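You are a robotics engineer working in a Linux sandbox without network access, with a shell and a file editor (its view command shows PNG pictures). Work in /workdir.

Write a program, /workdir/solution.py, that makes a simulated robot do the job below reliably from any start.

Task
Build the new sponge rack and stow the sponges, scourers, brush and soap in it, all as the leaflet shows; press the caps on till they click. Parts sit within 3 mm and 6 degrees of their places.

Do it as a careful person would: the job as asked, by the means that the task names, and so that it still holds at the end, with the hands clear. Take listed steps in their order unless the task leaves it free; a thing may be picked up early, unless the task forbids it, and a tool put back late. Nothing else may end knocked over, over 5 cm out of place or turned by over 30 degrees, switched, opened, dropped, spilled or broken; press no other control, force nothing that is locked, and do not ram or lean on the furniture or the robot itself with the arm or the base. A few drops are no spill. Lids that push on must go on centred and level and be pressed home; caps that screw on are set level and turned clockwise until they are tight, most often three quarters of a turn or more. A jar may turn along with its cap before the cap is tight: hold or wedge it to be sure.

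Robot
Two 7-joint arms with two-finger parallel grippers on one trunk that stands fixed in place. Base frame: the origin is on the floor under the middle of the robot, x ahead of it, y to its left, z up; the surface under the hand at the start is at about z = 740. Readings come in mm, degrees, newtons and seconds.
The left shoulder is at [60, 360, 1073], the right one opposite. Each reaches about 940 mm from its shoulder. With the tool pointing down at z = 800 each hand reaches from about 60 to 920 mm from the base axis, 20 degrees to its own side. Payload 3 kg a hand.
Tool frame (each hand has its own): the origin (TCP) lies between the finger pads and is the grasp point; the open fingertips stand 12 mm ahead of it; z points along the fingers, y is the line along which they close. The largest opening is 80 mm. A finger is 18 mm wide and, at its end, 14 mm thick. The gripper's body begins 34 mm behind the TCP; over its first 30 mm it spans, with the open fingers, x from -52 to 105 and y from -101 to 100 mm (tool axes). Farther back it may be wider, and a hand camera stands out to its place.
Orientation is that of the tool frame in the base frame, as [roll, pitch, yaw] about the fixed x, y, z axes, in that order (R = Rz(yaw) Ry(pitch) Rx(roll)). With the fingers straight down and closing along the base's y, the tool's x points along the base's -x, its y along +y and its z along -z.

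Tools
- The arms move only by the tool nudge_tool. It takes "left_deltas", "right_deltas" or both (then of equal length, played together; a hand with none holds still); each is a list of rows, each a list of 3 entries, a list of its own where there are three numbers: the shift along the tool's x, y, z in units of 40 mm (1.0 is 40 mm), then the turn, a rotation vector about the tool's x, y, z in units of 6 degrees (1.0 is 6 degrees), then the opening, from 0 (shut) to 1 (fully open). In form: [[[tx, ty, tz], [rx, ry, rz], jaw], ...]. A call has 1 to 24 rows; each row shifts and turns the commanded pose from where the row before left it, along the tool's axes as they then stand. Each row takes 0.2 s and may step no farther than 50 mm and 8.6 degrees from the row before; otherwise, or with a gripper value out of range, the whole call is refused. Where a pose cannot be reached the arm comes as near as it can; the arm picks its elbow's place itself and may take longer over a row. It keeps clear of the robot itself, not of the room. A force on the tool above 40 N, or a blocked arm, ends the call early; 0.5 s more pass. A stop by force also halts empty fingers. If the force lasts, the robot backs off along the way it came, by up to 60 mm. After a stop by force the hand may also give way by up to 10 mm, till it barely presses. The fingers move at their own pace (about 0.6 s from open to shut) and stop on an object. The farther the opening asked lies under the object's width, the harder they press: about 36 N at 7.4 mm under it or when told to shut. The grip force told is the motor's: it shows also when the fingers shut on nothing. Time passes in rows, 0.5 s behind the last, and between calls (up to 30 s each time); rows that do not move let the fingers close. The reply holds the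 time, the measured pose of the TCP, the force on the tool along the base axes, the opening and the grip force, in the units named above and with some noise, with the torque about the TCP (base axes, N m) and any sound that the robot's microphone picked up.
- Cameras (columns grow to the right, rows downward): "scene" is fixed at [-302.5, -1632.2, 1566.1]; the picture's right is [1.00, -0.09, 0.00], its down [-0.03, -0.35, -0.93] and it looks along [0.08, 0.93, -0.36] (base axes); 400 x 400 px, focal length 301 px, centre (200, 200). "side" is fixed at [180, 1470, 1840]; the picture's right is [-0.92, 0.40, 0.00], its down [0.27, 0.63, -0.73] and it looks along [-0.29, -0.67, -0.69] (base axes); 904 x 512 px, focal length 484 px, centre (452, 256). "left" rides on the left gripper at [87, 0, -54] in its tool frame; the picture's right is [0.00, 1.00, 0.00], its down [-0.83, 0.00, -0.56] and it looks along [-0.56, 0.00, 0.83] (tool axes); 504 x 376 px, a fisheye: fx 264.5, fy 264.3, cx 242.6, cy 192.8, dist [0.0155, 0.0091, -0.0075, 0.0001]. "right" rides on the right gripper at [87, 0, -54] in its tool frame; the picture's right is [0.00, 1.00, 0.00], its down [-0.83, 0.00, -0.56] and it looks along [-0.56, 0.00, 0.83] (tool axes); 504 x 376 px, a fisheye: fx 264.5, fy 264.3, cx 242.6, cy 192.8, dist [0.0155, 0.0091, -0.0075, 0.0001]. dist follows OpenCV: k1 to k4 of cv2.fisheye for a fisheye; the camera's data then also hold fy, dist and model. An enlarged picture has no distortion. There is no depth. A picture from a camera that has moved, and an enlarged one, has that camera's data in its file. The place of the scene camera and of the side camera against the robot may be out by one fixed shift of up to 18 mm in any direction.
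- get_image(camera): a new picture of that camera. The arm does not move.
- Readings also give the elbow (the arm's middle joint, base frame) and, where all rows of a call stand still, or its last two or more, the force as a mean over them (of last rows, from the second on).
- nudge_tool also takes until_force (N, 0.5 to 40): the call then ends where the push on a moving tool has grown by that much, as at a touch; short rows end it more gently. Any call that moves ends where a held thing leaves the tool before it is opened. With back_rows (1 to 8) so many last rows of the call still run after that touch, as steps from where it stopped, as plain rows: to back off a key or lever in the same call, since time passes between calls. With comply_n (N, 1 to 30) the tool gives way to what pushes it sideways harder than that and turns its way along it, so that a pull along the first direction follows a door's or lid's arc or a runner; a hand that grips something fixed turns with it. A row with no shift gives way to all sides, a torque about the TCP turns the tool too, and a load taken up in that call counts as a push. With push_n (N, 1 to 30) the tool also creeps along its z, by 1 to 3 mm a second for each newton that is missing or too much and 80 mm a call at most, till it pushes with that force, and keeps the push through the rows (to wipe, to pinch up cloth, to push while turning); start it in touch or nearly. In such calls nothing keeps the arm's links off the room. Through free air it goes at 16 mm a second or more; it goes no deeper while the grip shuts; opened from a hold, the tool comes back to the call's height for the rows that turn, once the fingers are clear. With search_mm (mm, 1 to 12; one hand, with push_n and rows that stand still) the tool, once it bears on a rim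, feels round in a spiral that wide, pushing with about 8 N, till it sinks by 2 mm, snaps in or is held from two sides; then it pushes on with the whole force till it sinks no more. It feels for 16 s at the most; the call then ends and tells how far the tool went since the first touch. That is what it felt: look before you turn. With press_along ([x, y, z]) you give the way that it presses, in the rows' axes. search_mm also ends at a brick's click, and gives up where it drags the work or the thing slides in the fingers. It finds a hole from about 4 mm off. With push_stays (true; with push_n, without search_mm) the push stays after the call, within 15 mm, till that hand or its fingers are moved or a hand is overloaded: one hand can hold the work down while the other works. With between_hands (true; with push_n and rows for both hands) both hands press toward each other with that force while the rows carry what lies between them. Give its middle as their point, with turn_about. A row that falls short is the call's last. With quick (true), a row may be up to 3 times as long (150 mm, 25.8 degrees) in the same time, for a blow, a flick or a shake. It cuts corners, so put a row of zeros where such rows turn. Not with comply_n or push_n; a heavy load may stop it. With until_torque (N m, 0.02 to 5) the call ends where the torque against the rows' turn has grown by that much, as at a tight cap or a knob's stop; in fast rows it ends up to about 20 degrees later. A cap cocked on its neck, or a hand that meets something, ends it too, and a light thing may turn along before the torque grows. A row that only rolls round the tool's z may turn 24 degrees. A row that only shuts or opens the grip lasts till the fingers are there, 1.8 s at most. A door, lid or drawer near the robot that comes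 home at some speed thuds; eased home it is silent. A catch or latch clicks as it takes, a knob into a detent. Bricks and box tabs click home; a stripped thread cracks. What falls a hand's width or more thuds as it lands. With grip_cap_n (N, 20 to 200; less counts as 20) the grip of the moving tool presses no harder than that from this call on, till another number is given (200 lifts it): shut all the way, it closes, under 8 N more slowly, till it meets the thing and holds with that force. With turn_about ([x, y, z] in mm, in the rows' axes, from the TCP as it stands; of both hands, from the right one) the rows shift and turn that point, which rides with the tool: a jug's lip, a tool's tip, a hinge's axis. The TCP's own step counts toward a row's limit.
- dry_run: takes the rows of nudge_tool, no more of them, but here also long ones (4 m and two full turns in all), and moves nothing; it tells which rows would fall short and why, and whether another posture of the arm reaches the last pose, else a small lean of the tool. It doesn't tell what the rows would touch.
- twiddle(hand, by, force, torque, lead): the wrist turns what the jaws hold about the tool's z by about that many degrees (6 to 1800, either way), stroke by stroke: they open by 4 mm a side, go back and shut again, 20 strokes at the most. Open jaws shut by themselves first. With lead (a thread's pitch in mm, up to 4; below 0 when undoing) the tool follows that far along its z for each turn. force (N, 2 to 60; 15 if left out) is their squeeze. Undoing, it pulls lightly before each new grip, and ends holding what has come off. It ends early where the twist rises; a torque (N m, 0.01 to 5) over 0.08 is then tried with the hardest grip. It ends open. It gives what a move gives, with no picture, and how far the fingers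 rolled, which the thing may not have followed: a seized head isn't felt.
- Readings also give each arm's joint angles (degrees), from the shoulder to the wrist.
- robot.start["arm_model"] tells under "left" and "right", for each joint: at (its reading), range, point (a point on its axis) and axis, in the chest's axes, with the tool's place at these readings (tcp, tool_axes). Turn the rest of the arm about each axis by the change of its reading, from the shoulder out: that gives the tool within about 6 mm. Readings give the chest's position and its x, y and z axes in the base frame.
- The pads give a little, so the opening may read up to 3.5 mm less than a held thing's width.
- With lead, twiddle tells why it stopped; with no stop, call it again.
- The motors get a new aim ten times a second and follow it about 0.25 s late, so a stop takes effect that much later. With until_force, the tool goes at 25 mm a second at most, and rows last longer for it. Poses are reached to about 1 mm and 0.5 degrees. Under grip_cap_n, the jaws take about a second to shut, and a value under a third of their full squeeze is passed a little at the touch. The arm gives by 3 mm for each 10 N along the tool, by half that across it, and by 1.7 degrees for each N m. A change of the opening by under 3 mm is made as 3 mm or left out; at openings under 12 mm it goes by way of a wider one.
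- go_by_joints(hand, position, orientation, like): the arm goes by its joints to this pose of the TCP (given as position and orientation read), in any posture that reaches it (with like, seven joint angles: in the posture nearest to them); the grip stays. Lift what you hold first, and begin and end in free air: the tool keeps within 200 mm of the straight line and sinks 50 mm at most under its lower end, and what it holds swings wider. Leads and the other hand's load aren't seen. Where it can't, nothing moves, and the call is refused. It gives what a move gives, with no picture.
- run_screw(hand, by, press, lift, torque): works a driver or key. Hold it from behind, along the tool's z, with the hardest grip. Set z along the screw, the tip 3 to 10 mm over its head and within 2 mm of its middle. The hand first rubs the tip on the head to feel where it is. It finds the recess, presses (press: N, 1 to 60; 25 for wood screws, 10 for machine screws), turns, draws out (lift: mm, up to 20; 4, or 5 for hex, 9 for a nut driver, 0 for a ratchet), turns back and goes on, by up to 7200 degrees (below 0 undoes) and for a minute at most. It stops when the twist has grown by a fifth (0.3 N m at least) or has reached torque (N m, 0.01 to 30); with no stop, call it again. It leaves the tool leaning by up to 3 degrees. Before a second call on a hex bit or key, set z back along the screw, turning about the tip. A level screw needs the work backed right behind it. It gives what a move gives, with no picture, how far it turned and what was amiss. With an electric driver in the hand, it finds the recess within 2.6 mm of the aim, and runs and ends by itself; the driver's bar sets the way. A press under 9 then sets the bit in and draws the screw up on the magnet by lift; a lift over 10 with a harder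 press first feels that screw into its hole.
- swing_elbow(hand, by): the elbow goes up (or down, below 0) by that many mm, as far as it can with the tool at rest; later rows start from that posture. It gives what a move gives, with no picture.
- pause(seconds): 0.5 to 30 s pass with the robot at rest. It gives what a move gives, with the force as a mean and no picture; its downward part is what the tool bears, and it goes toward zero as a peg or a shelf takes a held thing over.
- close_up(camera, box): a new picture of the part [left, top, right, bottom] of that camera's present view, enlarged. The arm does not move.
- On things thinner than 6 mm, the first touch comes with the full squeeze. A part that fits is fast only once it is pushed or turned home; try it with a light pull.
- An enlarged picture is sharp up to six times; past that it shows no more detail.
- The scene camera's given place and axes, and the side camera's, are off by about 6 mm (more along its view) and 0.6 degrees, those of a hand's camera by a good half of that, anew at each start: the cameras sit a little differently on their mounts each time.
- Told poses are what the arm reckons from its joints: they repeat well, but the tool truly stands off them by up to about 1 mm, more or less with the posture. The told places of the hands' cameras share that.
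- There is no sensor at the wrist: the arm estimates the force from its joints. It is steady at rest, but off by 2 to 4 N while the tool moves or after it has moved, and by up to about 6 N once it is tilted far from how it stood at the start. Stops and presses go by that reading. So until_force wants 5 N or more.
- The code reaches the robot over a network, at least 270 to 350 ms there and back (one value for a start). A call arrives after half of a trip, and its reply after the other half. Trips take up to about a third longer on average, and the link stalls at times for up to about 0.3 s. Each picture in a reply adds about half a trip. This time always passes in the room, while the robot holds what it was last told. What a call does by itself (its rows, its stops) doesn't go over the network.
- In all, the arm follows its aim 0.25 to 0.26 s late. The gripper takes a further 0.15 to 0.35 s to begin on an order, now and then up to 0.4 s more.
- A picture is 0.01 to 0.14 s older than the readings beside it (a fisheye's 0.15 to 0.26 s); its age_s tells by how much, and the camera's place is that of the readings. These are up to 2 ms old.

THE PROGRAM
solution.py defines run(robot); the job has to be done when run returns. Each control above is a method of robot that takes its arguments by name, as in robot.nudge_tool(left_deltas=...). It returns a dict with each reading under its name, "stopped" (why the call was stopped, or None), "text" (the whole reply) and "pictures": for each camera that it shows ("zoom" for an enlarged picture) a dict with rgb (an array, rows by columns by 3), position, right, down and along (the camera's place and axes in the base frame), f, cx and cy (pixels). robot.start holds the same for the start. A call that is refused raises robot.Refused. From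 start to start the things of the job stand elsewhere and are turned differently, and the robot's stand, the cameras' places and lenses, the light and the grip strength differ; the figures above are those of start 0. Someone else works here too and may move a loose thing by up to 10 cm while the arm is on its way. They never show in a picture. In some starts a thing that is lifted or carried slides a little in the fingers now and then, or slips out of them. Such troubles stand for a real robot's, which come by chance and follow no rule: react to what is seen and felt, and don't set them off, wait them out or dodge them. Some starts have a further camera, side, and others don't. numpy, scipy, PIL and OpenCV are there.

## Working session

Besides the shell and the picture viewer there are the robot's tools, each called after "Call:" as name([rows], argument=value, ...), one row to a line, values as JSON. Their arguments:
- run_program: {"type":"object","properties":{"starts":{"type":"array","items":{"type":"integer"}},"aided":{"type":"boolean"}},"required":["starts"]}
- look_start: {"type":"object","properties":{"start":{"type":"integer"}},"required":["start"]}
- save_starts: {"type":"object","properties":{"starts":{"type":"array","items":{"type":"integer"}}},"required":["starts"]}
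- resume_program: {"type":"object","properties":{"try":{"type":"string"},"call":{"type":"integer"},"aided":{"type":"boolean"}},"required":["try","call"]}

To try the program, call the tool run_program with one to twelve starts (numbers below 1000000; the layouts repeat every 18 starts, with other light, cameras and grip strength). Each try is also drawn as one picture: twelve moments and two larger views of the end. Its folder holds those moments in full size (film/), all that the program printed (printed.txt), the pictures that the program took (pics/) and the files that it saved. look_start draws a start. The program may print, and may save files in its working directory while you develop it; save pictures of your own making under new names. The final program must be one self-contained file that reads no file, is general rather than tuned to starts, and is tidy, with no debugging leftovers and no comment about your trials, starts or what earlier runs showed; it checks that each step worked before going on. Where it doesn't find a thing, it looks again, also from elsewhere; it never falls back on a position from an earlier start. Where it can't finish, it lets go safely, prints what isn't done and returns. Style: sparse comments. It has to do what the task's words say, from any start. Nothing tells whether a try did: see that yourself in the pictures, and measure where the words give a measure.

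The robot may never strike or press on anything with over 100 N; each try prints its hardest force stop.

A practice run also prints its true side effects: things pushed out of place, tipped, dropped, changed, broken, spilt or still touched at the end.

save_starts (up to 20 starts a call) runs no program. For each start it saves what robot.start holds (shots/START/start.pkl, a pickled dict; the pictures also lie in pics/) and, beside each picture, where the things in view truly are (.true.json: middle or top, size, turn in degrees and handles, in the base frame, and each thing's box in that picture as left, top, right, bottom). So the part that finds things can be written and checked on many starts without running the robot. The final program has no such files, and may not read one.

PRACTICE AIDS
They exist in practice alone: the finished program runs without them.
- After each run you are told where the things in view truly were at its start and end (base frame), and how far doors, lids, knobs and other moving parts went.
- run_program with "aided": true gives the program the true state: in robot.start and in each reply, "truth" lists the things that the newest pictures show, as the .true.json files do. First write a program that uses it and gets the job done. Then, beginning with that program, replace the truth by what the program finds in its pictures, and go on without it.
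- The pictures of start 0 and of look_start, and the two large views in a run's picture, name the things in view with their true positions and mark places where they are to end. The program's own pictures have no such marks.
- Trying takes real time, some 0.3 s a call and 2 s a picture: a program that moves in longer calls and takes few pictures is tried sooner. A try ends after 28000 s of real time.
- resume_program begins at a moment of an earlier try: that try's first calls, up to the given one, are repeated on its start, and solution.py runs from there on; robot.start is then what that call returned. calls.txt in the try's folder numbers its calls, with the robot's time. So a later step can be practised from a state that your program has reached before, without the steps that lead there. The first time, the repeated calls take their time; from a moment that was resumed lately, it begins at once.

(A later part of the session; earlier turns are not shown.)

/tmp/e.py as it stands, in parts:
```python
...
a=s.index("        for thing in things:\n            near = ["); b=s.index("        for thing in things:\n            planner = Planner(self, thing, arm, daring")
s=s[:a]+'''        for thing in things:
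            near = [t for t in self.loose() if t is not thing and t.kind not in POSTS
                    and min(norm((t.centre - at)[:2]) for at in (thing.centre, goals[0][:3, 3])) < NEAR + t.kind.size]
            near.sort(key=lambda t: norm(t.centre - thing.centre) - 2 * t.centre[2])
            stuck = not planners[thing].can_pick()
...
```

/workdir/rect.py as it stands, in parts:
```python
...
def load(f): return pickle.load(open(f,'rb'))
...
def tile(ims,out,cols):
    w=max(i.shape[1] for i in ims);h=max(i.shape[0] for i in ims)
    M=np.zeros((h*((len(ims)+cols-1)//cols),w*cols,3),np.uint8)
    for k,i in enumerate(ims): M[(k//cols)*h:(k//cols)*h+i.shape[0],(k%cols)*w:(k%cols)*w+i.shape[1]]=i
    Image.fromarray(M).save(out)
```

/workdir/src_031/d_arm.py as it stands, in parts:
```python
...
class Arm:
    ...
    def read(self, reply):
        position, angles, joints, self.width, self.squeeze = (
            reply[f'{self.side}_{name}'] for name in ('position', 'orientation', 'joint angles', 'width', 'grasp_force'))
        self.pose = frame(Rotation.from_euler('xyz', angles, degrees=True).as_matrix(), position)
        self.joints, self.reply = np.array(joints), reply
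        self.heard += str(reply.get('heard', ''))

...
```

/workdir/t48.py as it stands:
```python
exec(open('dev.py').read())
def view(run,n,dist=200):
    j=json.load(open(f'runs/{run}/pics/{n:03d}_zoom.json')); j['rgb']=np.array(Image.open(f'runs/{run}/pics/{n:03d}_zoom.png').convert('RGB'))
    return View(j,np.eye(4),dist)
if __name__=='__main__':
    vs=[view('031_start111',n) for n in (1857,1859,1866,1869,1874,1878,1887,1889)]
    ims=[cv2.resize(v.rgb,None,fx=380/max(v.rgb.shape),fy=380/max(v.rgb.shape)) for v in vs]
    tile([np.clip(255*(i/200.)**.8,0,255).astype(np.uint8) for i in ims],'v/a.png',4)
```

Call:
run_program(starts=[116,117,118,119,120,121,122,123])

```text
start 116: the program ran to its end; ended at 2401 s after 1032 calls; force stops 0; side effects: none; picture: runs/033_start116/film.png
truly, at the start (base frame, mm): rack base middle [525.0, 200.0, 753.0], turned -90.0 degrees; drip pan middle [332.0, 200.0, 758.0], turned -90.0 degrees; sponge basket middle [460.0, 443.0, 765.0], turned 1.0 degrees; brush basket middle [475.0, 640.0, 764.0], turned 157.0 degrees; short post middle [406.0, 245.0, 786.0], turned -90.0 degrees; tall post middle [406.0, 305.0, 804.0], turned -90.0 degrees; short post middle [406.0, 155.0, 786.0], turned -90.0 degrees; tall post middle [406.0, 95.0, 804.0], turned -90.0 degrees; yellow dish sponge middle [400.0, -50.0, 764.0], turned -87.0 degrees; green dish sponge middle [490.0, -170.0, 764.0], turned -92.0 degrees; red dish sponge middle [413.0, -261.0, 759.0], turned -94.0 degrees; blue dish sponge middle [490.0, -50.0, 761.0], turned -93.0 degrees; soap dispenser middle [658.0, -60.0, 791.0], turned 111.0 degrees; pot brush middle [419.0, -139.0, 778.0], turned -128.0 degrees; wire scourer middle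 [663.0, -178.0, 757.0], turned -21.0 degrees; wire scourer middle [577.0, -110.0, 767.0], turned -90.0 degrees
truly, at the end (base frame, mm): rack base middle [525.0, 200.0, 753.0], turned -90.0 degrees; drip pan middle [525.0, 200.0, 755.0], turned -90.0 degrees; sponge basket middle [525.0, 200.0, 786.0], turned 90.0 degrees; brush basket middle [526.0, 200.0, 884.0], turned 90.0 degrees; short post middle [525.0, 334.0, 783.0], turned -92.0 degrees; tall post middle [525.0, 334.0, 855.0], turned -91.0 degrees; short post middle [525.0, 66.0, 783.0], turned -93.0 degrees; tall post middle [525.0, 66.0, 855.0], turned -93.0 degrees; yellow dish sponge middle [525.0, 257.0, 788.0], turned -90.0 degrees; green dish sponge middle [525.0, 258.0, 816.0], turned -90.0 degrees; red dish sponge middle [525.0, 142.0, 786.0], turned -90.0 degrees; blue dish sponge middle [525.0, 141.0, 809.0], turned -90.0 degrees; soap dispenser middle [526.0, 287.0, 923.0], turned -91.0 degrees; pot brush middle [526.0, 228.0, 900.0], turned -125.0 degrees; wire scourer middle [525.0, 115.0, 889.0], turned 2.0 degrees; wire scourer middle [525.0, 171.0, 889.0], turned -29.0 degrees
The rack is built and filled.

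start 117: the program ran to its end; ended at 2452 s after 1089 calls; force stops 0; side effects: none; picture: runs/033_start117/film.png
truly, at the start (base frame, mm): rack base middle [511.0, 213.0, 753.0], turned -90.0 degrees; drip pan middle [331.0, 215.0, 758.0], turned -91.0 degrees; sponge basket middle [453.0, 472.0, 765.0], turned -1.0 degrees; brush basket middle [455.0, 596.0, 765.0], turned -1.0 degrees; short post middle [405.0, 259.0, 786.0], turned -91.0 degrees; tall post middle [405.0, 319.0, 804.0], turned -91.0 degrees; short post middle [404.0, 169.0, 786.0], turned -91.0 degrees; tall post middle [404.0, 109.0, 804.0], turned -91.0 degrees; yellow dish sponge middle [400.0, -50.0, 764.0], turned -87.0 degrees; green dish sponge middle [490.0, -170.0, 764.0], turned -92.0 degrees; red dish sponge middle [400.0, -170.0, 762.0], turned -88.0 degrees; blue dish sponge middle [490.0, -50.0, 761.0], turned -93.0 degrees; soap dispenser middle [651.0, -113.0, 791.0], turned -149.0 degrees; pot brush middle [327.0, -144.0, 778.0], turned -124.0 degrees; wire scourer middle [669.0, -203.0, 757.0], turned -103.0 degrees; wire scourer middle [577.0, -110.0, 767.0], turned -90.0 degrees
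truly, at the end (base frame, mm): rack base middle [511.0, 213.0, 753.0], turned -90.0 degrees; drip pan middle [512.0, 212.0, 755.0], turned -90.0 degrees; sponge basket middle [512.0, 213.0, 786.0], turned -90.0 degrees; brush basket middle [512.0, 213.0, 884.0], turned -90.0 degrees; short post middle [511.0, 347.0, 783.0], turned -90.0 degrees; tall post middle [511.0, 347.0, 855.0], turned -92.0 degrees; short post middle [512.0, 79.0, 783.0], turned -89.0 degrees; tall post middle [513.0, 79.0, 855.0], turned -88.0 degrees; yellow dish sponge middle [511.0, 270.0, 788.0], turned -90.0 degrees; green dish sponge middle [512.0, 270.0, 816.0], turned -90.0 degrees; red dish sponge middle [513.0, 154.0, 786.0], turned -90.0 degrees; blue dish sponge middle [512.0, 155.0, 809.0], turned -90.0 degrees; soap dispenser middle [513.0, 300.0, 923.0], turned -89.0 degrees; pot brush middle [511.0, 241.0, 900.0], turned -117.0 degrees; wire scourer middle [511.0, 125.0, 889.0], turned -78.0 degrees; wire scourer middle [513.0, 185.0, 889.0], turned -151.0 degrees
The rack is built and filled.

start 118: the program ran to its end; ended at 3359 s after 1417 calls; force stops 0; side effects: none; picture: runs/033_start118/film.png
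truly, at the start (base frame, mm): rack base middle [512.0, 246.0, 753.0], turned -91.0 degrees; drip pan middle [311.0, 224.0, 758.0], turned -95.0 degrees; sponge basket middle [439.0, 490.0, 765.0], turned -2.0 degrees; brush basket middle [440.0, 648.0, 765.0], turned -6.0 degrees; short post middle [406.0, 295.0, 786.0], turned -90.0 degrees; tall post middle [406.0, 355.0, 804.0], turned -90.0 degrees; short post middle [406.0, 205.0, 786.0], turned -90.0 degrees; tall post middle [406.0, 145.0, 804.0], turned -90.0 degrees; yellow dish sponge middle [400.0, 0.0, 764.0], turned -87.0 degrees; green dish sponge middle [490.0, -120.0, 764.0], turned -92.0 degrees; red dish sponge middle [400.0, -120.0, 762.0], turned -88.0 degrees; blue dish sponge middle [490.0, 0.0, 761.0], turned -93.0 degrees; soap dispenser middle [577.0, -150.0, 801.0], turned -90.0 degrees; pot brush middle [300.0, -211.0, 773.0], turned -126.0 degrees; wire scourer middle [650.0, -2.0, 757.0], turned 173.0 degrees; wire scourer middle [631.0, -81.0, 761.0], turned -165.0 degrees
truly, at the end (base frame, mm): rack base middle [512.0, 246.0, 753.0], turned -91.0 degrees; drip pan middle [512.0, 246.0, 755.0], turned 89.0 degrees; sponge basket middle [512.0, 246.0, 786.0], turned -91.0 degrees; brush basket middle [512.0, 247.0, 884.0], turned -91.0 degrees; short post middle [515.0, 380.0, 783.0], turned -90.0 degrees; tall post middle [515.0, 381.0, 855.0], turned -91.0 degrees; short post middle [509.0, 113.0, 783.0], turned -90.0 degrees; tall post middle [509.0, 112.0, 855.0], turned -92.0 degrees; yellow dish sponge middle [513.0, 304.0, 788.0], turned -90.0 degrees; green dish sponge middle [513.0, 304.0, 816.0], turned -91.0 degrees; red dish sponge middle [511.0, 188.0, 786.0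], turned -91.0 degrees; blue dish sponge middle [511.0, 187.0, 809.0], turned -91.0 degrees; soap dispenser middle [515.0, 334.0, 923.0], turned -92.0 degrees; pot brush middle [511.0, 276.0, 900.0], turned 177.0 degrees; wire scourer middle [512.0, 218.0, 889.0], turned -121.0 degrees; wire scourer middle [510.0, 159.0, 889.0], turned -72.0 degrees
the right arm fell short; trying again
the drip pan is not between the fingers; trying again
the drip pan has slipped out; trying again
the red sponge is no longer where it was; trying again
the left arm was stopped: stopped in row 11 (left hand): the held thing left the tool; the commanded pose is now the measured one; trying again
The rack is built and filled.

start 119: the program ran to its end; ended at 2461 s after 1112 calls; force stops 0; side effects: none; picture: runs/033_start119/film.png
truly, at the start (base frame, mm): rack base middle [619.0, 209.0, 753.0], turned -85.0 degrees; drip pan middle [422.0, 210.0, 758.0], turned -92.0 degrees; sponge basket middle [540.0, 451.0, 765.0], turned 2.0 degrees; brush basket middle [473.0, 570.0, 765.0], turned -2.0 degrees; short post middle [497.0, 253.0, 786.0], turned -92.0 degrees; tall post middle [499.0, 313.0, 804.0], turned -92.0 degrees; short post middle [495.0, 163.0, 786.0], turned -92.0 degrees; tall post middle [493.0, 103.0, 804.0], turned -92.0 degrees; yellow dish sponge middle [677.0, -206.0, 764.0], turned -81.0 degrees; green dish sponge middle [590.0, -170.0, 764.0], turned -92.0 degrees; red dish sponge middle [500.0, -170.0, 762.0], turned -88.0 degrees; blue dish sponge middle [590.0, -50.0, 761.0], turned -93.0 degrees; soap dispenser middle [775.0, -122.0, 791.0], turned 77.0 degrees; pot brush middle [417.0, -266.0, 772.0], turned -174.0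 degrees; wire scourer middle [677.0, -25.0, 767.0], turned -90.0 degrees; wire scourer middle [677.0, -110.0, 767.0], turned -90.0 degrees
truly, at the end (base frame, mm): rack base middle [619.0, 209.0, 753.0], turned -85.0 degrees; drip pan middle [618.0, 208.0, 755.0], turned -85.0 degrees; sponge basket middle [618.0, 209.0, 786.0], turned -85.0 degrees; brush basket middle [619.0, 209.0, 884.0], turned -85.0 degrees; short post middle [606.0, 342.0, 783.0], turned -85.0 degrees; tall post middle [606.0, 342.0, 855.0], turned -87.0 degrees; short post middle [631.0, 75.0, 783.0], turned -86.0 degrees; tall post middle [631.0, 75.0, 855.0], turned -86.0 degrees; yellow dish sponge middle [612.0, 264.0, 788.0], turned -85.0 degrees; green dish sponge middle [612.0, 265.0, 816.0], turned -85.0 degrees; red dish sponge middle [624.0, 150.0, 786.0], turned -85.0 degrees; blue dish sponge middle [624.0, 151.0, 809.0], turned -85.0 degrees; soap dispenser middle [610.0, 295.0, 923.0], turned -84.0 degrees; pot brush middle [615.0, 238.0, 900.0], turned -104.0 degrees; wire scourer middle [622.0, 180.0, 889.0], turned -145.0 degrees; wire scourer middle [627.0, 121.0, 889.0], turned -145.0 degrees
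the left arm stands badly for carrying the drip pan; trying again
The rack is built and filled.

start 120: the program ran to its end; ended at 2682 s after 1122 calls; force stops 0; side effects: none; picture: runs/033_start120/film.png
truly, at the start (base frame, mm): rack base middle [506.0, 303.0, 753.0], turned -90.0 degrees; drip pan middle [332.0, 300.0, 758.0], turned -90.0 degrees; sponge basket middle [439.0, 553.0, 765.0], turned -6.0 degrees; brush basket middle [421.0, 718.0, 765.0], turned 173.0 degrees; short post middle [406.0, 345.0, 786.0], turned -90.0 degrees; tall post middle [406.0, 405.0, 804.0], turned -90.0 degrees; short post middle [406.0, 255.0, 786.0], turned -90.0 degrees; tall post middle [406.0, 195.0, 804.0], turned -90.0 degrees; yellow dish sponge middle [315.0, -116.0, 764.0], turned -178.0 degrees; green dish sponge middle [490.0, -70.0, 764.0], turned -92.0 degrees; red dish sponge middle [400.0, -70.0, 762.0], turned -88.0 degrees; blue dish sponge middle [490.0, 50.0, 761.0], turned -93.0 degrees; soap dispenser middle [595.0, 100.0, 801.0], turned 16.0 degrees; pot brush middle [277.0, -30.0, 773.0], turned 121.0 degrees; wire scourer middle [658.0, 2.0, 757.0], turned 48.0 degrees; wire scourer middle [635.0, -89.0, 761.0], turned -121.0 degrees
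truly, at the end (base frame, mm): rack base middle [506.0, 303.0, 753.0], turned -90.0 degrees; drip pan middle [505.0, 302.0, 755.0], turned -90.0 degrees; sponge basket middle [506.0, 303.0, 786.0], turned -90.0 degrees; brush basket middle [506.0, 303.0, 884.0], turned 90.0 degrees; short post middle [506.0, 437.0, 783.0], turned -88.0 degrees; tall post middle [506.0, 437.0, 855.0], turned -93.0 degrees; short post middle [506.0, 169.0, 783.0], turned -87.0 degrees; tall post middle [506.0, 169.0, 855.0], turned -90.0 degrees; yellow dish sponge middle [505.0, 361.0, 788.0], turned -90.0 degrees; green dish sponge middle [505.0, 359.0, 816.0], turned -89.0 degrees; red dish sponge middle [506.0, 245.0, 786.0], turned -90.0 degrees; blue dish sponge middle [506.0, 245.0, 809.0], turned -90.0 degrees; soap dispenser middle [506.0, 391.0, 923.0], turned -91.0 degrees; pot brush middle [505.0, 333.0, 900.0], turned 11.0 degrees; wire scourer middle [505.0, 272.0, 889.0], turned 79.0 degrees; wire scourer middle [505.0, 214.0, 889.0], turned -91.0 degrees
the scourer is no longer where it was; trying again
The rack is built and filled.

start 121: the program ran to its end; ended at 4156 s after 1679 calls; force stops 2, the hardest at 50 N; side effects: none; picture: runs/033_start121/film.png
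truly, at the start (base frame, mm): rack base middle [630.0, 113.0, 753.0], turned -89.0 degrees; drip pan middle [433.0, 109.0, 758.0], turned -92.0 degrees; sponge basket middle [570.0, 348.0, 765.0], turned 0.0 degrees; brush basket middle [596.0, 538.0, 765.0], turned 36.0 degrees; short post middle [508.0, 152.0, 786.0], turned -92.0 degrees; tall post middle [510.0, 212.0, 804.0], turned -92.0 degrees; short post middle [505.0, 62.0, 786.0], turned -92.0 degrees; tall post middle [503.0, 2.0, 804.0], turned -92.0 degrees; yellow dish sponge middle [475.0, -172.0, 764.0], turned 159.0 degrees; green dish sponge middle [590.0, -270.0, 764.0], turned -92.0 degrees; red dish sponge middle [435.0, -274.0, 762.0], turned -174.0 degrees; blue dish sponge middle [590.0, -150.0, 761.0], turned -93.0 degrees; soap dispenser middle [743.0, -153.0, 791.0], turned 120.0 degrees; pot brush middle [376.0, -202.0, 773.0], turned 150.0 degrees; wire scourer middle [672.0, -226.0, 767.0], turned -94.0 degrees; wire scourer middle [750.0, -300.0, 757.0], turned 147.0 degrees
truly, at the end (base frame, mm): rack base middle [630.0, 113.0, 753.0], turned -89.0 degrees; drip pan middle [630.0, 112.0, 755.0], turned 91.0 degrees; sponge basket middle [630.0, 113.0, 786.0], turned -89.0 degrees; brush basket middle [630.0, 113.0, 884.0], turned 91.0 degrees; short post middle [627.0, 247.0, 783.0], turned -86.0 degrees; tall post middle [628.0, 247.0, 855.0], turned -91.0 degrees; short post middle [633.0, -21.0, 783.0], turned -87.0 degrees; tall post middle [633.0, -21.0, 855.0], turned -91.0 degrees; yellow dish sponge middle [629.0, 171.0, 788.0], turned 91.0 degrees; green dish sponge middle [629.0, 170.0, 816.0], turned -89.0 degrees; red dish sponge middle [631.0, 54.0, 786.0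], turned 91.0 degrees; blue dish sponge middle [631.0, 54.0, 809.0], turned -89.0 degrees; soap dispenser middle [629.0, 201.0, 923.0], turned -89.0 degrees; pot brush middle [629.0, 144.0, 900.0], turned 123.0 degrees; wire scourer middle [608.0, 88.0, 889.0], turned -33.0 degrees; wire scourer middle [609.0, 31.0, 889.0], turned 75.0 degrees
no hand can bring the scourer to its place; trying again
no hand can bring the scourer to its place; trying again
no hand can bring the scourer to its place; trying again
no hand can bring the scourer to its place; trying again
no hand can bring the scourer to its place; trying again
no hand can bring the scourer to its place; trying again
no hand can bring the scourer to its place; trying again
Cannot go on: the scourer will not go into its place
Not done: the scourer is not in the rack; the scourer is not in the rack

start 122: the program ran to its end; ended at 2499 s after 1076 calls; force stops 0; side effects: none; picture: runs/033_start122/film.png
truly, at the start (base frame, mm): rack base middle [579.0, 149.0, 753.0], turned -89.0 degrees; drip pan middle [355.0, 200.0, 758.0], turned -91.0 degrees; sponge basket middle [429.0, 401.0, 765.0], turned 172.0 degrees; brush basket middle [498.0, 533.0, 765.0], turned -3.0 degrees; short post middle [463.0, 201.0, 786.0], turned -88.0 degrees; tall post middle [461.0, 261.0, 804.0], turned -88.0 degrees; short post middle [466.0, 111.0, 786.0], turned -88.0 degrees; tall post middle [468.0, 51.0, 804.0], turned -88.0 degrees; yellow dish sponge middle [450.0, -100.0, 764.0], turned -87.0 degrees; green dish sponge middle [526.0, -220.0, 764.0], turned -150.0 degrees; red dish sponge middle [389.0, -299.0, 761.0], turned -117.0 degrees; blue dish sponge middle [540.0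, -100.0, 761.0], turned -93.0 degrees; soap dispenser middle [703.0, -195.0, 791.0], turned 113.0 degrees; pot brush middle [329.0, -196.0, 774.0], turned -148.0 degrees; wire scourer middle [627.0, -121.0, 767.0], turned 102.0 degrees; wire scourer middle [700.0, -97.0, 757.0], turned 7.0 degrees
truly, at the end (base frame, mm): rack base middle [579.0, 149.0, 753.0], turned -89.0 degrees; drip pan middle [580.0, 149.0, 755.0], turned -88.0 degrees; sponge basket middle [579.0, 149.0, 786.0], turned 91.0 degrees; brush basket middle [579.0, 149.0, 884.0], turned -89.0 degrees; short post middle [576.0, 283.0, 783.0], turned -86.0 degrees; tall post middle [576.0, 283.0, 855.0], turned -88.0 degrees; short post middle [583.0, 15.0, 783.0], turned -86.0 degrees; tall post middle [582.0, 15.0, 855.0], turned -84.0 degrees; yellow dish sponge middle [577.0, 206.0, 788.0], turned -89.0 degrees; green dish sponge middle [578.0, 207.0, 816.0], turned -89.0 degrees; red dish sponge middle [580.0, 92.0, 786.0], turned -89.0 degrees; blue dish sponge middle [581.0, 90.0, 809.0], turned -89.0 degrees; soap dispenser middle [578.0, 236.0, 923.0], turned -89.0 degrees; pot brush middle [578.0, 179.0, 900.0], turned 175.0 degrees; wire scourer middle [580.0, 62.0, 889.0], turned 163.0 degrees; wire scourer middle [580.0, 119.0, 889.0], turned 36.0 degrees
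the cap is no longer where it was; trying again
the right arm was stopped: stopped in row 11 (right hand): the held thing left the tool; the commanded pose is now the measured one; trying again
The rack is built and filled.

start 123: the program ran to its end; ended at 2526 s after 1077 calls; force stops 0; side effects: none; picture: runs/033_start123/film.png
truly, at the start (base frame, mm): rack base middle [579.0, 160.0, 753.0], turned -93.0 degrees; drip pan middle [376.0, 192.0, 758.0], turned 95.0 degrees; sponge basket middle [505.0, 393.0, 765.0], turned 0.0 degrees; brush basket middle [539.0, 588.0, 764.0], turned -169.0 degrees; short post middle [453.0, 203.0, 786.0], turned -90.0 degrees; tall post middle [453.0, 263.0, 804.0], turned -90.0 degrees; short post middle [452.0, 113.0, 786.0], turned -90.0 degrees; tall post middle [452.0, 53.0, 804.0], turned -90.0 degrees; yellow dish sponge middle [414.0, -135.0, 764.0], turned 52.0 degrees; green dish sponge middle [540.0, -220.0, 764.0], turned -92.0 degrees; red dish sponge middle [460.0, -276.0, 762.0], turned -96.0 degrees; blue dish sponge middle [540.0, -100.0, 761.0], turned -93.0 degrees; soap dispenser middle [629.0, -189.0, 801.0], turned 1.0 degrees; pot brush middle [650.0, -258.0, 778.0], turned 38.0 degrees; wire scourer middle [717.0, -150.0, 757.0], turned -152.0 degrees; wire scourer middle [626.0, -121.0, 767.0], turned 107.0 degrees
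truly, at the end (base frame, mm): rack base middle [579.0, 160.0, 753.0], turned -93.0 degrees; drip pan middle [580.0, 160.0, 755.0], turned -93.0 degrees; sponge basket middle [579.0, 160.0, 786.0], turned 87.0 degrees; brush basket middle [579.0, 160.0, 884.0], turned -93.0 degrees; short post middle [586.0, 294.0, 783.0], turned -95.0 degrees; tall post middle [586.0, 295.0, 855.0], turned -93.0 degrees; short post middle [572.0, 26.0, 783.0], turned -95.0 degrees; tall post middle [572.0, 26.0, 855.0], turned -95.0 degrees; yellow dish sponge middle [581.0, 218.0, 788.0], turned 87.0 degrees; green dish sponge middle [581.0, 219.0, 816.0], turned -93.0 degrees; red dish sponge middle [577.0, 102.0, 786.0], turned -93.0 degrees; blue dish sponge middle [575.0, 102.0, 809.0], turned -93.0 degrees; soap dispenser middle [583.0, 248.0, 923.0], turned -94.0 degrees; pot brush middle [580.0, 189.0, 900.0], turned 30.0 degrees; wire scourer middle [573.0, 75.0, 889.0], turned -144.0 degrees; wire scourer middle [576.0, 132.0, 889.0], turned 132.0 degrees
The rack is built and filled.
```

```bash
cd /workdir; cat > t53.py <<'E'
import json,glob,os,numpy as np,sys
d='runs/'+sys.argv[1]
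fs=sorted(glob.glob(d+'/pics/*_zoom.json'),key=lambda f:int(os.path.basename(f).split('_')[0]))
out=[]
for f in fs:
    n=int(os.path.basename(f).split('_')[0])
    if int(sys.argv[2])<=n<=int(sys.argv[3]):
        j=json.load(open(f)); R=np.column_stack([j['right'],j['down'],j['along']])
        C=np.column_stack([[0,1,0],[-0.8276,0,-0.5613],[-0.5613,0,0.8276]]); T=R@C.T; p=np.array(j['position'])-T@[87,0,-54]
        out.append('%d (%d,%d,%d) y%d s%d'%(n,*p.round(),np.degrees(np.arctan2(T[1,1],T[0,1])),np.degrees(np.arccos(min(1,-T[2,2])))))
print(' | '.join(out))
E
python t53.py 033_start121 900 1400
```

```text
908 (522,-173,1124) y-179 s23 | 912 (522,-200,888) y179 s0 | 914 (521,-200,908) y-90 s15 | 916 (640,-22,1013) y-90 s15 | 918 (631,-29,994) y-179 s0 | 920 (524,-196,885) y-179 s0 | 922 (525,-196,905) y-89 s15 | 927 (526,-198,809) y0 s44 | 930 (526,-197,764) y0 s44 | 935 (526,-198,808) y0 s44 | 938 (630,-24,955) y155 s45 | 950 (631,-3,1025) y-179 s15 | 953 (640,-32,1005) y30 s0 | 963 (713,-266,1123) y0 s23 | 966 (688,10,1103) y-149 s14 | 970 (581,144,1126) y59 s0 | 973 (745,-294,891) y59 s0 | 975 (746,-304,911) y150 s15 | 979 (751,-298,808) y88 s0 | 982 (751,-298,762) y88 s0 | 987 (751,-298,807) y88 s0 | 989 (632,26,930) y16 s0 | 998 (639,22,993) y59 s0 | 1001 (623,29,993) y-119 s0 | 1004 (666,-190,1123) y-89 s24 | 1006 (688,10,1103) y-149 s14 | 1009 (579,143,1125) y60 s0 | 1011 (682,-230,889) y60 s15 | 1013 (676,-215,889) y150 s15 | 1017 (673,-224,816) y106 s0 | 1020 (673,-224,771) y106 s0 | 1025 (673,-225,816) y106 s0 | 1027 (629,84,929) y165 s0 | 1036 (636,89,993) y120 s0 | 1039 (622,80,992) y-59 s0 | 1041 (688,10,1102) y-149 s14 | 1044 (579,143,1125) y60 s0 | 1046 (637,78,992) y60 s0 | 1049 (622,85,992) y-119 s0 | 1053 (628,83,938) y166 s0 | 1056 (628,83,894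) y166 s0 | 1063 (629,83,940) y166 s0 | 1065 (630,85,930) y166 s0 | 1074 (637,89,993) y120 s0 | 1077 (624,79,993) y-59 s0 | 1080 (335,-204,1124) y-89 s23 | 1082 (689,11,1103) y-150 s14 | 1087 (577,145,1142) y59 s14 | 1089 (381,-203,890) y59 s0 | 1092 (377,-205,890) y-60 s0 | 1099 (369,-198,837) y99 s5 | 1102 (369,-202,793) y99 s5 | 1107 (471,-202,839) y99 s5 | 1109 (631,143,957) y71 s14 | 1121 (632,142,1017) y59 s0 | 1124 (628,142,1017) y-120 s0 | 1126 (703,-154,1123) y-90 s23 | 1128 (690,9,1102) y-149 s15 | 1131 (578,145,1142) y59 s15 | 1133 (737,-149,951) y59 s15 | 1135 (739,-160,951) y149 s15 | 1139 (744,-152,876) y120 s14 | 1142 (744,-152,826) y120 s14 | 1147 (743,-152,871) y120 s14 | 1150 (628,198,993) y-88 s15 | 1159 (610,197,1062) y-89 s12 | 1161 (536,197,1051) y-90 s24 | 1163 (690,9,1102) y-150 s14 | 1166 (603,162,1126) y30 s0 | 1168 (625,195,1083) y119 s15 | 1173 (607,156,1054) y-30 s23 | 1178 (630,201,1007) y134 s14 | 1181 (629,201,957) y134 s15 | 1186 (630,201,1002) y134 s15 | 1188 (627,201,992) y135 s15 | 1197 (620,198,1082) y120 s14 | 1199 (589,224,1056) y59 s14 | 1201 (528,173,1101) y59 s14 | 1204 (658,62,1124) y-150 s0 | 1206 (618,198,1081) y119 s15 | 1208 (647,161,1055) y-149 s15 | 1212 (624,201,1007) y138 s15 | 1215 (625,201,958) y138 s15 | 1220 (625,201,1002) y138 s15 | 1222 (628,201,991) y136 s15 | 1231 (622,197,1082) y120 s15 | 1234 (591,223,1057) y59 s15 | 1236 (529,173,1102) y59 s15 | 1239 (659,62,1126) y-149 s0 | 1241 (620,196,1083) y120 s15 | 1244 (589,222,1057) y60 s15 | 1248 (627,200,1009) y140 s15 | 1251 (627,199,959) y139 s15 | 1256 (627,199,1004) y139 s15 | 1258 (628,199,995) y135 s15 | 1267 (623,196,1083) y119 s14 | 1269 (592,222,1057) y59 s15 | 1271 (529,172,1103) y59 s15 | 1274 (690,9,1102) y-150 s14 | 1276 (619,196,1083) y120 s14 | 1278 (587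,222,1056) y60 s14 | 1282 (625,199,1007) y141 s15 | 1285 (624,199,958) y141 s15 | 1290 (624,200,1003) y141 s15 | 1292 (630,199,993) y135 s14 | 1301 (623,196,1083) y119 s15 | 1303 (592,222,1057) y59 s14 | 1305 (529,172,1102) y60 s14 | 1308 (659,61,1125) y-150 s0 | 1310 (619,196,1083) y120 s14 | 1312 (587,222,1056) y59 s15 | 1316 (625,200,1008) y141 s14 | 1320 (625,199,958) y140 s14 | 1325 (625,199,1003) y140 s14 | 1327 (630,199,993) y135 s14 | 1337 (622,196,1083) y120 s14 | 1339 (591,223,1057) y60 s14 | 1345 (629,240,1125) y179 s23 | 1346 (629,240,1125) y179 s23 | 1347 (629,240,1125) y179 s23 | 1348 (629,240,1125) y179 s23 | 1349 (629,240,1125) y179 s23 | 1351 (513,200,1109) y89 s0 | 1352 (514,200,1109) y89 s0 | 1353 (513,200,1109) y89 s0 | 1354 (513,200,1109) y89 s0 | 1355 (513,200,1109) y89 s0 | 1357 (562,217,940) y89 s0 | 1359 (571,226,959) y0 s15 | 1374 (602,195,1064) y-179 s0 | 1377 (610,204,1084) y-89 s15 | 1379 (619,168,1055) y-89 s15 | 1381 (515,168,1025) y-89 s23 | 1383 (579,171,1039) y-89 s0 | 1386 (568,181,1059) y0 s15 | 1389 (530,-329,1123) y89 s23 | 1390 (530,-330,1123) y89 s23 | 1391 (530,-330,1123) y89 s23 | 1392 (530,-330,1123) y89 s23 | 1393 (530,-330,1123) y89 s23 | 1395 (530,-150,1124) y89 s23 | 1396 (530,-150,1124) y89 s23 | 1397 (530,-150,1124) y89 s23 | 1398 (530,-150,1124) y89 s23 | 1399 (530,-150,1124) y89 s23
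```

View /workdir/runs/033_start121/film.png

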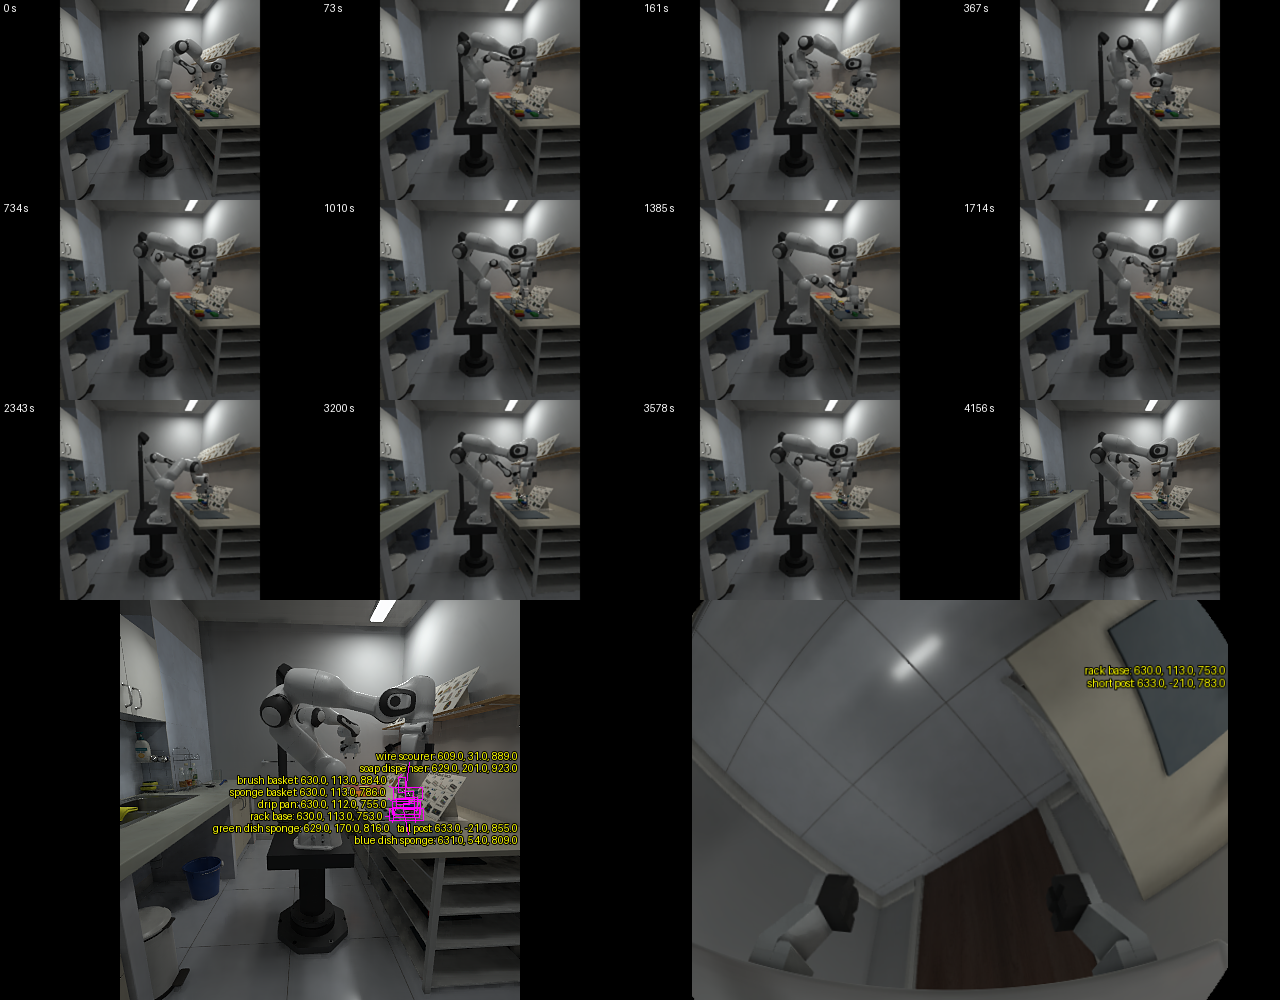

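```bash
cd /workdir; cat > pv.py <<'E'
exec(open('t48.py').read().split("if __name__")[0])
run=sys.argv[1]; size=int(sys.argv[2]); cols=int(sys.argv[3]); ims=[]
for n in map(int,sys.argv[4:]):
    v=view(run,n); k=size/max(v.rgb.shape); i=cv2.resize(v.rgb,None,fx=k,fy=k,interpolation=cv2.INTER_AREA)
    i=np.clip(255*(i/220.)**.8,0,255).astype(np.uint8); cv2.putText(i,str(n),(3,14),0,.5,(255,255,0)); ims.append(i)
tile(ims,'v/a.png',cols)
E
python pv.py 033_start121 300 5 1133 1142 1147 1150 1159 1161 1181 1186 1197 1199 1231 1267 1301 1320 1325 1327 1337 1339 1345 1351 1374 1377 1381 1383 1386
```

```text
(no output)
```

View /workdir/v/a.png

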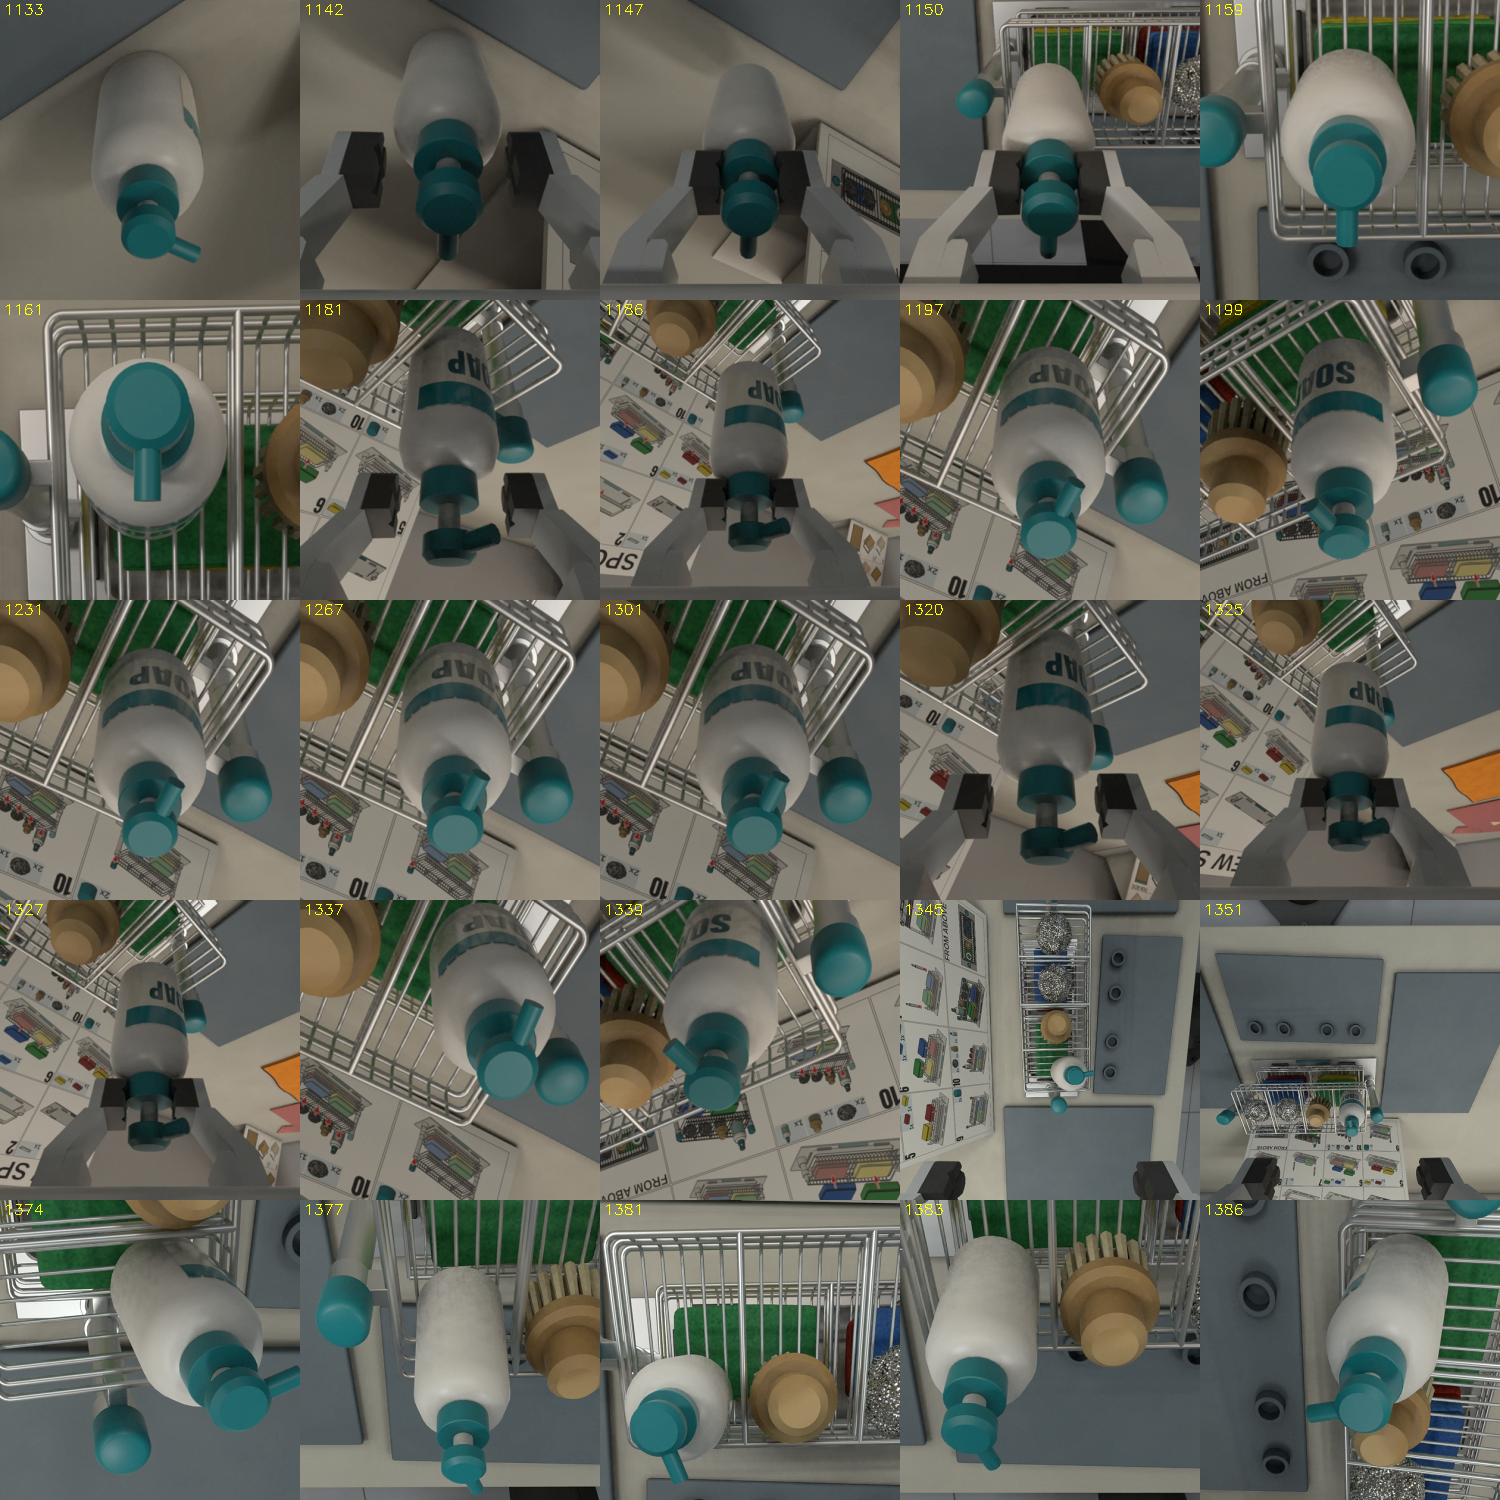

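```bash
cd /workdir; python pv.py 033_start121 500 3 1301 1303 1305 1337 1339 1345; for n in 1301 1337 1303 1339 1292 1327; do cat runs/033_start121/pics/${n}_zoom.json; echo; done; ls runs/033_start121/pics | grep -v zoom | tr '\n' ' '; python t53.py 033_start121 1400 1800 | tr '|' '\n' | awk '{k=$2; if (k!=p) printf "%s|", $0; p=k}'
```

```text
{"position": [538.4, 147.0, 1112.3], "right": [-0.4987, 0.8668, -0.0], "down": [0.5669, 0.3262, 0.7565], "along": [0.6558, 0.3772, -0.654], "f": 919.3, "cx": 236.2, "cy": 607.7, "age_s": 0.209}
{"position": [537.6, 146.9, 1113.1], "right": [-0.5022, 0.8647, 0.0067], "down": [0.5689, 0.3244, 0.7558], "along": [0.6514, 0.3834, -0.6548], "f": 924.3, "cx": 248.2, "cy": 604.7, "age_s": 0.199}
{"position": [507.5, 271.1, 1086.8], "right": [0.5003, 0.8658, -0.0017], "down": [0.5694, -0.3275, 0.754], "along": [0.6523, -0.3782, -0.6568], "f": 909.0, "cx": 241.0, "cy": 391.4, "age_s": 0.221}
{"position": [506.0, 270.9, 1086.7], "right": [0.4935, 0.8697, 0.0009], "down": [0.5714, -0.325, 0.7536], "along": [0.6557, -0.3714, -0.6573], "f": 904.2, "cx": 244.8, "cy": 385.0, "age_s": 0.207}
{"position": [561.5, 129.0, 1023.4], "right": [-0.7173, 0.6967, -0.0025], "down": [0.4568, 0.4729, 0.7535], "along": [0.5261, 0.5394, -0.6575], "f": 366.6, "cx": 246.2, "cy": 201.3, "age_s": 0.21}
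{"position": [561.7, 128.7, 1023.5], "right": [-0.7186, 0.6954, -0.0009], "down": [0.4583, 0.4744, 0.7516], "along": [0.5231, 0.5397, -0.6597], "f": 366.6, "cx": 246.2, "cy": 201.3, "age_s": 0.227}
000_left.json 000_left.png 000_right.json 000_right.png 000_scene.json 000_scene.png 000_side.json 000_side.png 1401 (530,30,1124) y89 s23 | 1407 (546,-9,1108) y89 s0 | 1413 (545,-229,1108) y89 s0 | 1421 (531,689,1125) y90 s23 | 1427 (531,509,1125) y90 s23 | 1428 (531,510,1125) y90 s23 | 1429 (531,509,1125) y90 s23 | 1433 (531,329,1125) y90 s23 | 1439 (532,149,1124) y90 s23 | 1445 (547,190,1108) y89 s0 | 1451 (546,409,1108) y89 s0 | 1457 (634,269,958) y29 s14 | 1459 (645,266,958) y-59 s15 | 1461 (585,200,1080) y-59 s15 | 1465 (573,203,1080) y29 s15 | 1467 (581,157,1124) y0 s23 | 1469 (689,216,1102) y-30 s15 | 1472 (570,11,1103) y149 s15 | 1474 (582,188,1056) y-179 s0 | 1476 (574,197,1076) y89 s15 | 1481 (577,198,1002) y90 s11 | 1484 (576,197,953) y90 s11 | 1489 (576,198,998) y90 s11 | 1491 (626,201,993) y74 s0 | 1500 (620,203,1065) y60 s0 | 1503 (636,195,1066) y-119 s0 | 1505 (689,216,1102) y-29 s14 | 1508 (571,10,1102) y150 s15 | 1510 (630,197,1084) y120 s14 | 1513 (644,204,1084) y-59 s15 | 1517 (637,200,1007) y78 s0 | 1520 (637,200,958) y78 s0 | 1525 (637,200,1003) y78 s0 | 1527 (627,200,994) y76 s0 | 1536 (618,200,1065) y89 s0 | 1539 (636,201,1064) y-90 s0 | 1541 (612,247,1006) y-90 s0 | 1544 (640,247,1006) y89 s0 | 1546 (643,-28,1005) y59 s0 | 1549 (620,-14,1004) y-120 s0 | 1551 (624,30,992) y-119 s0 | 1554 (638,22,992) y60 s0 | 1556 (632,-15,1123) y0 s24 | 1562 (632,141,1108) y0 s0 | 1569 (598,37,1014) y-120 s15 | 1572 (614,41,1014) y150 s15 | 1574 (610,71,1124) y-179 s23 | 1576 (602,63,1127) y150 s0 | 1579 (660,164,1127) y-30 s0 | 1581 (600,26,1015) y-60 s14 | 1584 (615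,40,1015) y149 s15 | 1586 (641,90,1013) y119 s15 | 1589 (621,79,1013) y-60 s15 | 1591 (591,84,1123) y-90 s23 | 1597 (746,83,1107) y-90 s0 | 1603 (596,89,1015) y-90 s15 | 1606 (614,99,1015) y149 s15 | 1608 (610,99,1124) y179 s23 | 1610 (528,172,1103) y59 s14 | 1613 (692,113,1143) y-90 s15 | 1615 (598,88,1017) y-90 s15 | 1618 (615,97,1016) y149 s15 | 1623 (631,145,1016) y149 s0 | 1626 (627,142,1016) y-59 s0 | 1628 (590,142,1123) y-90 s23 | 1629 (590,142,1124) y-89 s23 | 1630 (590,142,1123) y-89 s23 | 1631 (590,142,1124) y-89 s23 | 1634 (745,143,1108) y-90 s0 | 1640 (603,148,1018) y-90 s0 | 1643 (606,151,1018) y-179 s0 | 1645 (608,131,1124) y-179 s23 | 1647 (603,64,1126) y150 s0 | 1650 (660,165,1126) y-30 s0 | 1652 (602,148,1037) y-89 s15 | 1655 (606,150,1017) y-179 s0 | 1660 (606,147,967) y16 s0 | 1663 (606,147,922) y15 s0 | 1668 (606,147,967) y15 s0 | 1670 (630,144,957) y16 s0 | 1679 (632,140,1018) y30 s0 | 1682 (628,144,1018) y-119 s0 | 1684 (636,197,1064) y-119 s0 | 1687 (621,205,1065) y60 s0 | 1689 (650,60,1124) y90 s24 | 1691 (528,173,1103) y60 s15 | 1694 (694,114,1143) y-89 s14 | 1696 (599,38,1013) y-119 s15 | 1699 (616,41,1013) y150 s15 | 1702 (611,101,1124) y-179 s23 | 1705 (693,115,1143) y-89 s14 | 1708 (529,173,1103) y60 s15 | 1710 (620,83,1016) y60 s15 | 1712 (601,83,1016) y-59 s15 | 1714 (570,60,1124) y-89 s23 | 1716 (694,115,1143) y-89 s15 | 1719 (529,173,1104) y60 s14 | 1721 (617,42,1014) y150 s15 | 1724 (601,37,1014) y-119 s15 | 1728 (569,59,1124) y-90 s23 | 1731 (693,113,1143) y-90 s14 | 1734 (528,172,1103) y60 s15 | 1736 (598,81,1014) y-60 s14 | 1739 (614,97,1014) y149 s15 | 1741 (610,99,1125) y179 s23 | 1744 (693,113,1143) y-90 s15 | 1747 (581,142,1127) y59 s0 | 1749 (616,41,1015) y149 s15 | 1752 (600,37,1015) y-120 s15|
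```

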